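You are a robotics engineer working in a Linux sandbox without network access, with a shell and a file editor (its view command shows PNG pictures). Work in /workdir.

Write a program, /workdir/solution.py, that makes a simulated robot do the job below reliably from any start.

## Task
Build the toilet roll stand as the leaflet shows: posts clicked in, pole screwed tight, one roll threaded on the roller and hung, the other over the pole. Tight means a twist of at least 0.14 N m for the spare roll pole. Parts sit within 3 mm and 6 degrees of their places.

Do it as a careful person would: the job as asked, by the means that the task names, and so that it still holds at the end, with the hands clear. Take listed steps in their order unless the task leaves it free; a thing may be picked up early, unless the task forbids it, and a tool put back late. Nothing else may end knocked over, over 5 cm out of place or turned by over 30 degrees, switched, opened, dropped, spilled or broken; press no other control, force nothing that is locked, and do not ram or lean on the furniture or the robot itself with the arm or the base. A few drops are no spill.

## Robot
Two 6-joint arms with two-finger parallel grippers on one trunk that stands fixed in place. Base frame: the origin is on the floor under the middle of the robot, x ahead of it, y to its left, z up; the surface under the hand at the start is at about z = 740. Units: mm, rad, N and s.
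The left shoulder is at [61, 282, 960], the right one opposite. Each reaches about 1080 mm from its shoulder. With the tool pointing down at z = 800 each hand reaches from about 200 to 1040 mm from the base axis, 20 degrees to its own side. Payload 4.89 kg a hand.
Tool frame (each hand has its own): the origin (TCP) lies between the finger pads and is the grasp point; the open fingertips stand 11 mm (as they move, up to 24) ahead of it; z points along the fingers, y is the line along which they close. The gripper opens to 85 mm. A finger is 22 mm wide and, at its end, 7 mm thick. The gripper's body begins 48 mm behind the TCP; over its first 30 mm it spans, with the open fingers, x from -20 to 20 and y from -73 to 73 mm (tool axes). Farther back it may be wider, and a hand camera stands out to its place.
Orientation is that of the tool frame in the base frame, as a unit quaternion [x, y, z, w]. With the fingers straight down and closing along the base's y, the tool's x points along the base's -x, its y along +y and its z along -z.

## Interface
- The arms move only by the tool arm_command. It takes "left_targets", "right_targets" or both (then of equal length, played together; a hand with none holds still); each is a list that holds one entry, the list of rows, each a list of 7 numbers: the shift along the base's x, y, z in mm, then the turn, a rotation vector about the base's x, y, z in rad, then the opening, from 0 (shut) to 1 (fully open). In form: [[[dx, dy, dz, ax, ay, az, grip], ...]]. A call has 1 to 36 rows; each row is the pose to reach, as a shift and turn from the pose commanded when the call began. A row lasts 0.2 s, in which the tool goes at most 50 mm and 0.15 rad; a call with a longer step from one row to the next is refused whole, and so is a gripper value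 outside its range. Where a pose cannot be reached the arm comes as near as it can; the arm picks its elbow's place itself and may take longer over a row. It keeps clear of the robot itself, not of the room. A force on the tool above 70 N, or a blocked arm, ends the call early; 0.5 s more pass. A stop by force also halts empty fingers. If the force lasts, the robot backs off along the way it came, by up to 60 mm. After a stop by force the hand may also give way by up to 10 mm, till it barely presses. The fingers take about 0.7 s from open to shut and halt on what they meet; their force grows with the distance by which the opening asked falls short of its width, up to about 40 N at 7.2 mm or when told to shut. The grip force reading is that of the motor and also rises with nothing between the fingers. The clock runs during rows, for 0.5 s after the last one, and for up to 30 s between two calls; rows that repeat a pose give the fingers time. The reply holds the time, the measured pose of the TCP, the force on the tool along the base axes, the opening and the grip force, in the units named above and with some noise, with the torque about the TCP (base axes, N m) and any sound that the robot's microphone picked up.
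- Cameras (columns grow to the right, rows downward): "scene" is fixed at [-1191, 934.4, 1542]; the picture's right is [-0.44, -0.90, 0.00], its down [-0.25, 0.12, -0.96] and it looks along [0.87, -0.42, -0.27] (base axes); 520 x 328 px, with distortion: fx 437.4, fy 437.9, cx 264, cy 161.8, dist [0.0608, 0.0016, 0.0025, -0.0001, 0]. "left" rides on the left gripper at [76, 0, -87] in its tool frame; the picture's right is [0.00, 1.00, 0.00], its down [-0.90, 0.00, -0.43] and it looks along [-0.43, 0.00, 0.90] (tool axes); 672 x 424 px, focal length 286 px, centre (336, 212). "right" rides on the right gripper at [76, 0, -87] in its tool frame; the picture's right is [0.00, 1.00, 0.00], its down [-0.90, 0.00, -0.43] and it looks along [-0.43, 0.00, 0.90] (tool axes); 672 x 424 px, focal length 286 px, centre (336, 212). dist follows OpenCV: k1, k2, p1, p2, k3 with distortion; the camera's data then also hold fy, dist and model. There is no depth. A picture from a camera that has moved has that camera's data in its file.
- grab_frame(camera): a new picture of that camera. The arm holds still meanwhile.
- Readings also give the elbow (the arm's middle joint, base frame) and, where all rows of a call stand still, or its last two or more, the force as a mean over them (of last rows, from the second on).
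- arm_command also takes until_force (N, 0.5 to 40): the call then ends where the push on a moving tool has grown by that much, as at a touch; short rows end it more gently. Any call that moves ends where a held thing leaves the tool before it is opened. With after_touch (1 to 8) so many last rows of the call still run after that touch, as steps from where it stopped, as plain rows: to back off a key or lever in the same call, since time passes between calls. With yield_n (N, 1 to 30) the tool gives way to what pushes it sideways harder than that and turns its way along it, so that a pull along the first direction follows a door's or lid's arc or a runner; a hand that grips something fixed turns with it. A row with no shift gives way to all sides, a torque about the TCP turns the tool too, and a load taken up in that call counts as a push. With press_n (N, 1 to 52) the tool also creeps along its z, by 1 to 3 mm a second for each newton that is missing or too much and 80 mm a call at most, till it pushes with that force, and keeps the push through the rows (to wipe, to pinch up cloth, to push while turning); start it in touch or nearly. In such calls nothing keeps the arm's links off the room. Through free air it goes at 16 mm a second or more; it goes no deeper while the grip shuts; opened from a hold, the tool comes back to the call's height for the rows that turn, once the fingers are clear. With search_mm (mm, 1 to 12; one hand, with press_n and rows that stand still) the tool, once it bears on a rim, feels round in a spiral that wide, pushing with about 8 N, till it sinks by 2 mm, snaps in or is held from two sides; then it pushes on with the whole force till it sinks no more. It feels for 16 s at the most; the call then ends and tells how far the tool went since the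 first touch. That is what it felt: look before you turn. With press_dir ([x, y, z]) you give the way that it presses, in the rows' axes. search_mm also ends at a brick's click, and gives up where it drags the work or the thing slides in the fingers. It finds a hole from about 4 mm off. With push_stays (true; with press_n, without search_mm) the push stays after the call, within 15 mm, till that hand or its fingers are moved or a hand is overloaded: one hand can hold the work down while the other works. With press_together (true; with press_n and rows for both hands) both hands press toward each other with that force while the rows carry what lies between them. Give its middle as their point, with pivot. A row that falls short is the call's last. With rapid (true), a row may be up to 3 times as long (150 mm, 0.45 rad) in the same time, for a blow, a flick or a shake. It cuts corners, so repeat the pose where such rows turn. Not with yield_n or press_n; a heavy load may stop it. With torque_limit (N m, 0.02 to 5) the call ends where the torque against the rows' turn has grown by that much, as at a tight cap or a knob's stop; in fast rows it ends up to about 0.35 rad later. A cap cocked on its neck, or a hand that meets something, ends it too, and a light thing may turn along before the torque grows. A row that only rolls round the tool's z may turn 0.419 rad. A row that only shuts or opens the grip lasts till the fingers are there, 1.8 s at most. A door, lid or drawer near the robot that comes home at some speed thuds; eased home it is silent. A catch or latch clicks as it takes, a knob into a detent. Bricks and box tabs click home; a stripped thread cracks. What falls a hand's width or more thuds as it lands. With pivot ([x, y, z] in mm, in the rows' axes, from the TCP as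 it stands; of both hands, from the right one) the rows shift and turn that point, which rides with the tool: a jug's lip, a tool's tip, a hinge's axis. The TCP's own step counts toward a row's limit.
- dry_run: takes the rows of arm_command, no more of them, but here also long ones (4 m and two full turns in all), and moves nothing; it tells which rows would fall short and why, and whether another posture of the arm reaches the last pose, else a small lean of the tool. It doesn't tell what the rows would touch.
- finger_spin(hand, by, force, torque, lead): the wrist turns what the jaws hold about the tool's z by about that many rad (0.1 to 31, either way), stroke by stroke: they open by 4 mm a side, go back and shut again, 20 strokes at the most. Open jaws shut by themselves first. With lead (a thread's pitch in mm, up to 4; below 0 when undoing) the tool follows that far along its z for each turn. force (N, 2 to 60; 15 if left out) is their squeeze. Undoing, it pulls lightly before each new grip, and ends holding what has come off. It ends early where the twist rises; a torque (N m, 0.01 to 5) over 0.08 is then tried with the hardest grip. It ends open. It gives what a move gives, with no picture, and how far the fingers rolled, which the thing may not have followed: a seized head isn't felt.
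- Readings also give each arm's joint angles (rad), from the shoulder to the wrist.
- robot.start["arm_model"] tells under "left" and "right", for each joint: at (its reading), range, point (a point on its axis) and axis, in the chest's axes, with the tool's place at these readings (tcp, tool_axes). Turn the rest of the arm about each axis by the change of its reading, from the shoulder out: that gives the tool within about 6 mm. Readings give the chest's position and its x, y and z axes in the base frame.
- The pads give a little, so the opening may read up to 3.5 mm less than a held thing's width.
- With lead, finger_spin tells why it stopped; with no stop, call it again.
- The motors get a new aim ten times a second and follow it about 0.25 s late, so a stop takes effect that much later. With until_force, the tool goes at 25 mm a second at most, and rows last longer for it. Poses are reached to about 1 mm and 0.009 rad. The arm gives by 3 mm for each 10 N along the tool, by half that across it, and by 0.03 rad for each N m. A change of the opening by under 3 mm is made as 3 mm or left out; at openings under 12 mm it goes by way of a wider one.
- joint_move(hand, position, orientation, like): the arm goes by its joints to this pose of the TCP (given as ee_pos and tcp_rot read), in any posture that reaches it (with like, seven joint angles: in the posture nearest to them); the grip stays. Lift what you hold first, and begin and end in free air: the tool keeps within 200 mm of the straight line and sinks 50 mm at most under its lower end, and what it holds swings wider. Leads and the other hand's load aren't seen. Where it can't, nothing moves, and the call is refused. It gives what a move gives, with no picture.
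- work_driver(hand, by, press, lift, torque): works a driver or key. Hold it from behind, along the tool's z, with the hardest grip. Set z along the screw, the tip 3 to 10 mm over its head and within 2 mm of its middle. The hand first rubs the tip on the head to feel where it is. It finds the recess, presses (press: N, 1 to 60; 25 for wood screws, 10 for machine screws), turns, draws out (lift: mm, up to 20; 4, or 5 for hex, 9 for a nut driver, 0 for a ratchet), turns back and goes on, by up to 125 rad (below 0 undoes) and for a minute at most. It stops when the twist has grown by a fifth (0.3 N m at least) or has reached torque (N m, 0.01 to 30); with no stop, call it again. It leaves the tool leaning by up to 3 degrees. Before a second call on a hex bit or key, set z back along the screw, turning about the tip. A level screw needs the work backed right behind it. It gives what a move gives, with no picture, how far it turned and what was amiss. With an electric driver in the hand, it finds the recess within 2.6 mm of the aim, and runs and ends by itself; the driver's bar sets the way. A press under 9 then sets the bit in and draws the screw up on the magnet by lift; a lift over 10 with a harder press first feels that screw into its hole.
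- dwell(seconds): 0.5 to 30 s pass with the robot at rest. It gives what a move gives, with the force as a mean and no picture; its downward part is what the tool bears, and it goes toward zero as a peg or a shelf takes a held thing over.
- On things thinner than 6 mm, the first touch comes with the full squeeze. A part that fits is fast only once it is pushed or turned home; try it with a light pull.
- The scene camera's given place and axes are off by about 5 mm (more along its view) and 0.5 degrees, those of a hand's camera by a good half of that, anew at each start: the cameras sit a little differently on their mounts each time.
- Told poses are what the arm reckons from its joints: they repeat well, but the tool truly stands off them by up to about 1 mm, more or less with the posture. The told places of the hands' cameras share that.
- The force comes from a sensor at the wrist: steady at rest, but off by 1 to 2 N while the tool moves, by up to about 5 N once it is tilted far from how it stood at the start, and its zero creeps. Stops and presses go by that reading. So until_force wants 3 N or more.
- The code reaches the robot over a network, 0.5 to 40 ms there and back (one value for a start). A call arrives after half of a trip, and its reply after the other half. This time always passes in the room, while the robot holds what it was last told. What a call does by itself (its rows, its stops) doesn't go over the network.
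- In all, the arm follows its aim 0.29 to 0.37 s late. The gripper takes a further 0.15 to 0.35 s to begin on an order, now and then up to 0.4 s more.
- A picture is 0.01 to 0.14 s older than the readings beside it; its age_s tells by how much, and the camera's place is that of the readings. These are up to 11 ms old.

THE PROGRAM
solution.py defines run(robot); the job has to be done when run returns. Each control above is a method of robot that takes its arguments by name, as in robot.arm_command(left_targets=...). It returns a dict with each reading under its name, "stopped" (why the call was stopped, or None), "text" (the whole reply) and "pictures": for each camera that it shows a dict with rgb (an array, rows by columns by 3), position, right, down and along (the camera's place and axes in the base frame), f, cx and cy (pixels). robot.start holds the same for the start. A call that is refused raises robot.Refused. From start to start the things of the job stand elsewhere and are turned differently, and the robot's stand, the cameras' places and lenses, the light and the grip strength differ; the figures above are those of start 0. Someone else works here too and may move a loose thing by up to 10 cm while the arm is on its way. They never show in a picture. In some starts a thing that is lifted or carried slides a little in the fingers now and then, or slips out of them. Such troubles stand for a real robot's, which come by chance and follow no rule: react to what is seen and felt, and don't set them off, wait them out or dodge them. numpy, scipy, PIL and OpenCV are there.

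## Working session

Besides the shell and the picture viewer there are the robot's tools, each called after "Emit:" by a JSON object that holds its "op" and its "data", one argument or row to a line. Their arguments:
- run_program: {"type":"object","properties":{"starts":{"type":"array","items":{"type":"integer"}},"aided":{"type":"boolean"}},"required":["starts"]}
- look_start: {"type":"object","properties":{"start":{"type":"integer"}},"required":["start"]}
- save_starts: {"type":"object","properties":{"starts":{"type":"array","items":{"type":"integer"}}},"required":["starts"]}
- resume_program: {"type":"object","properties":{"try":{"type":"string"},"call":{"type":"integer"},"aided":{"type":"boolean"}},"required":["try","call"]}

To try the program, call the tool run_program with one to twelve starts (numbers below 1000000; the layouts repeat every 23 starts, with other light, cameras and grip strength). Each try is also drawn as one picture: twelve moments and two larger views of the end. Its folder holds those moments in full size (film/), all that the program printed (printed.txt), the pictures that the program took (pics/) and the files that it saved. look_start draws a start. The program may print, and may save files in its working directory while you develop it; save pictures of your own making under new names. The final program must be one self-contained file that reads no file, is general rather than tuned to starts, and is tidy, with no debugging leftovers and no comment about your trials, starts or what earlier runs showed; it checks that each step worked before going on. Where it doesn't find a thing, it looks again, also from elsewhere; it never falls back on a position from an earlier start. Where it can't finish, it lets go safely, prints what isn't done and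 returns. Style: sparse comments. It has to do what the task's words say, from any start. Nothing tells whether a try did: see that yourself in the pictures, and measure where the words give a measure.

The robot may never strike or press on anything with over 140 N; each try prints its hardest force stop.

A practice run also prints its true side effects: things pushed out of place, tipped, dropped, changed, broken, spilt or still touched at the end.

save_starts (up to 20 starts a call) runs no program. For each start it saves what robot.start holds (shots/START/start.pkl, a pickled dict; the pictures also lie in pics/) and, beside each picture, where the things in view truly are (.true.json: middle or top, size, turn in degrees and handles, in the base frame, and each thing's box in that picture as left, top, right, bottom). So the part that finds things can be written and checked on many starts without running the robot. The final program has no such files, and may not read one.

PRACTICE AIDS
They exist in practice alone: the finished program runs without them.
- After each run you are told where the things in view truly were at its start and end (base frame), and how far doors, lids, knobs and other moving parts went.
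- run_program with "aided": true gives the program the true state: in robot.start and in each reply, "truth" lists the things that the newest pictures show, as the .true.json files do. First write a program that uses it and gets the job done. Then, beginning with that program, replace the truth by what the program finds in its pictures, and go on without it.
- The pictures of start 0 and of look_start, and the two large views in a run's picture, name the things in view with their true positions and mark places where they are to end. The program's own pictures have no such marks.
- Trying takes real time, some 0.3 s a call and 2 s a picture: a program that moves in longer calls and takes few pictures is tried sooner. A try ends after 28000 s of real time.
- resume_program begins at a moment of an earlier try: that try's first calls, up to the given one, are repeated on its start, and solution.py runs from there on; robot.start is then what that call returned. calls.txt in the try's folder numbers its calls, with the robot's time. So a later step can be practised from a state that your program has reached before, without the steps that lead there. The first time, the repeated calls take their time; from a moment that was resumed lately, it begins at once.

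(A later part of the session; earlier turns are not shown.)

```bash
cd /workdir; ls; cat tools/lib0.py; cat solution.py | tail -60
```

```text
pics
runs
shots
solution.py
start0
tools
v
import numpy as np, cv2, pickle
from scipy.spatial.transform import Rotation as Rot
np.set_printoptions(precision=2, suppress=True, linewidth=150)
def rot(axis, a):
    axis = np.array(axis, float)
    return Rot.from_rotvec(axis / np.linalg.norm(axis) * a).as_matrix()
DOWN = np.diag([-1., 1., -1.])
def down(yaw=0., pitch=0.):
    return rot([0,0,1], yaw) @ rot([0,1,0], -pitch) @ DOWN
def tip(w): return 11 - 43.04 + np.sqrt(57.15**2 - (w/2 - 4.9)**2)
def ax(a): return np.array([np.cos(a), np.sin(a), 0])
class Bot:
    def __init__(s, robot):
        s.r = robot; s.last = robot.start; s.grip = {h: (1. if robot.start[h+'_grip_width'] > 84 else robot.start[h+'_grip_width']/85. if robot.start[h+'_grip_force'] < 5 else 0.) for h in ('left','right')}
        s.cmd = {h: (s.pos(h), s.R(h)) for h in s.grip}
    def pos(s, h): return np.array(s.last[h + '_ee_pos'], float)
    def R(s, h): return Rot.from_quat(s.last[h + '_tcp_rot']).as_matrix()
    def sync(s, h): s.cmd[h] = (s.pos(h), s.R(h))
    def say(s, h, tag=''):
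        L = s.last
        extra = [l for l in L['text'].split('\n') if not l.startswith(('time_s','left_','right_','chest','head','truth')) and 'joints allow' not in l]
        print(tag, 't', L['time_s'], s.pos(h), 'err', s.pos(h) - s.cmd[h][0], np.degrees(Rot.from_matrix(s.R(h) @ s.cmd[h][1].T).as_rotvec()), 'F', L[h+'_contact_force'], 'T', L[h+'_wrist_torque'], 'w', L[h+'_grip_width'], L[h+'_grip_force'], extra or '')
    def move(s, h, p=None, R=None, grip=None, step=45., astep=0.14, hold=0, tag=None, **kw):
        if grip is not None: s.grip[h] = min(1., grip / 85.)
        while True:
            s.sync(h); p0, R0 = s.cmd[h]
            d = np.zeros(3) if p is None else np.array(p, float) - p0
            w = np.zeros(3) if R is None else Rot.from_matrix(R @ R0.T).as_rotvec()
            n = max(1, int(np.ceil(max(np.linalg.norm(d) / step, np.linalg.norm(w) / astep))))
            m = min(n, 36 - hold)
            rows = [[*(d * i / n), *(w * i / n), s.grip[h]] for i in range(1, m + 1)]
            rows += [rows[-1]] * hold
            s.last = s.r.arm_command(**{h + '_targets': [[list(map(float, r)) for r in rows]]}, **kw)
            s.cmd[h] = (p0 + d * m / n, Rot.from_rotvec(w * m / n).as_matrix() @ R0)
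            if tag is not None or s.last['stopped']: s.say(h, tag or '')
            if s.last['stopped'] or 'press_n' in kw or 'yield_n' in kw or 'out of reach' in s.last['text']: s.sync(h)
            if m == n or s.last['stopped']: return s.last
    def by(s, h, d, **kw): return s.move(h, s.pos(h) + d, **kw)
    def dwell(s, t, h, tag='dwell'):
        s.last = s.r.dwell(seconds=t); s.say(h, tag)
    def shot(s, cam, name=None):
        r = s.r.grab_frame(camera=cam)
        p = r['pictures'][cam]; s.truth = r.get('truth')
        if name:
            pickle.dump(dict(p, truth=r.get('truth'), state={k:v for k,v in s.last.items() if k not in ('pictures',)}), open(name + '.pkl', 'wb'))
        return p
    def tell(s, name, cam='scene'):
        s.shot(cam)
        o = [t for t in s.truth if name in t['name']]
        for t in o: print('   TRUE', t['name'], t['centre'], t['yaw'], t['tilt'])
        return o
    def look(s, h, target, dist, yaw=0., pitch=0., name=None):
        R = down(yaw, pitch)
        cam = np.array(target, float) - dist * (R @ np.array([-0.43, 0, 0.903]))
        s.move(h, cam - R @ np.array([76., 0, -87.]), R)
        return s.shot(h, name)

SIDE = {'left': 1., 'right': -1.}
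Z = np.array([0, 0, 1.])
def ik(h, p, R, flip=1):
    s = SIDE[h]
    W = np.array(p, float) - 242. * R[:, 2] - [60, 420 * s, 960]
    r = np.hypot(W[0], W[1])
    if r < 140: return None
    phi = np.arctan2(W[1], W[0]) + s * np.arcsin(132.7 / r)
    e = np.array([np.cos(phi), np.sin(phi), 0]); n = np.array([-e[1], e[0], 0])
    a = np.cross(R[:, 2], n); sa = np.linalg.norm(a)
    if sa < 0.05: return None
    a = a / sa * flip
    V = W - 100 * a
    u, v = V @ e, V[2]
    c = (u * u + v * v - 425 ** 2 - 392 ** 2) / (2 * 425 * 392)
    if abs(c) > 1: return None
    q4 = np.arccos(c)
    q2 = np.arctan2(u, v) - np.arctan2(392 * np.sin(q4), 425 + 392 * np.cos(q4))
    pitch = np.arctan2(-a[2], a @ e)
    q5 = (q2 + q4 - pitch + 1.3) % (2 * np.pi) - 1.3
    b = np.cross(n, a)
    roll = np.arctan2(R[:, 2] @ n, R[:, 2] @ b)
    q6 = (np.pi / 2 + s * roll + np.pi) % (2 * np.pi) - np.pi
    spin = np.arctan2(R[:, 1] @ a, -R[:, 0] @ a)
    return np.array([-s * phi, q2, 0, q4, q5, q6, -s * spin])

def frame(z, x):
    z = z / np.linalg.norm(z); x = x - z * (x @ z); x /= np.linalg.norm(x)
    return np.c_[x, np.cross(z, x), z]
        return p
    def tell(s, name, cam='scene'):
        s.shot(cam)
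        o = [t for t in s.truth if name in t['name']]
        for t in o: print('   TRUE', t['name'], t['centre'], t['yaw'], t['tilt'])
        return o
    def look(s, h, target, dist, yaw=0., pitch=0., name=None):
        R = down(yaw, pitch)
        cam = np.array(target, float) - dist * (R @ np.array([-0.43, 0, 0.903]))
        s.move(h, cam - R @ np.array([76., 0, -87.]), R)
        return s.shot(h, name)

SIDE = {'left': 1., 'right': -1.}
Z = np.array([0, 0, 1.])
def ik(h, p, R, flip=1):
    s = SIDE[h]
    W = np.array(p, float) - 242. * R[:, 2] - [60, 420 * s, 960]
    r = np.hypot(W[0], W[1])
    if r < 140: return None
    phi = np.arctan2(W[1], W[0]) + s * np.arcsin(132.7 / r)
    e = np.array([np.cos(phi), np.sin(phi), 0]); n = np.array([-e[1], e[0], 0])
    a = np.cross(R[:, 2], n); sa = np.linalg.norm(a)
    if sa < 0.05: return None
    a = a / sa * flip
    V = W - 100 * a
    u, v = V @ e, V[2]
    c = (u * u + v * v - 425 ** 2 - 392 ** 2) / (2 * 425 * 392)
    if abs(c) > 1: return None
    q4 = np.arccos(c)
    q2 = np.arctan2(u, v) - np.arctan2(392 * np.sin(q4), 425 + 392 * np.cos(q4))
    pitch = np.arctan2(-a[2], a @ e)
    q5 = (q2 + q4 - pitch + 1.3) % (2 * np.pi) - 1.3
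    b = np.cross(n, a)
    roll = np.arctan2(R[:, 2] @ n, R[:, 2] @ b)
    q6 = (np.pi / 2 + s * roll + np.pi) % (2 * np.pi) - np.pi
    spin = np.arctan2(R[:, 1] @ a, -R[:, 0] @ a)
    return np.array([-s * phi, q2, 0, q4, q5, q6, -s * spin])

def frame(z, x):
    z = z / np.linalg.norm(z); x = x - z * (x @ z); x /= np.linalg.norm(x)
    return np.c_[x, np.cross(z, x), z]

def run(robot):
    b = Bot(robot); h = 'right'; Y = np.array([0, 1., 0])
    t = b.tell('roller')[0]; c = np.array(t['centre']); u = ax(np.radians(90.4))
    P = np.c_[u, np.cross(Z, u), Z]
    G, g = P.T @ b.R(h), P.T @ (b.pos(h) - c)
    u = ax(np.radians(12.8)); mid = np.array([686, 9, 851.])
    Q = np.c_[u, np.cross(Z, u), Z]
    b.move(h, b.pos(h) + Z * 60, step=20)
    b.move(h, mid + Z * 130 + Q @ g, Q @ G, step=25); b.tell('roller')
    b.move(h, mid + Z * 35 + Q @ g, Q @ G, step=15, hold=2, tag='over'); b.tell('roller'); b.shot(h, 'over')
    b.move(h, mid + Z * 21 + Q @ g, Q @ G, step=1.5, until_force=3, tag='down'); b.tell('roller'); b.shot(h, 'down')
    b.by(h, u * 6, step=0.5, until_force=3, tag='toB'); b.tell('roller')
    b.by(h, -u * 8, step=0.5, until_force=3, tag='toA'); b.tell('roller')
    b.move(h, mid + Z * 21 + Q @ g, Q @ G, hold=2, tag='mid')
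    b.by(h, -Z * 20, step=1, until_force=3, tag='down'); b.tell('roller'); b.shot(h, 'down2')
    b.move(h, grip=34, tag='open'); b.tell('roll'); b.shot(h, 'open')
    b.by(h, -b.R(h)[:, 2] * 70, step=10); b.tell('roll'); b.shot(h, 'away')
    b.look('left', mid, 220, -1.2, 0.3, 'side')
```

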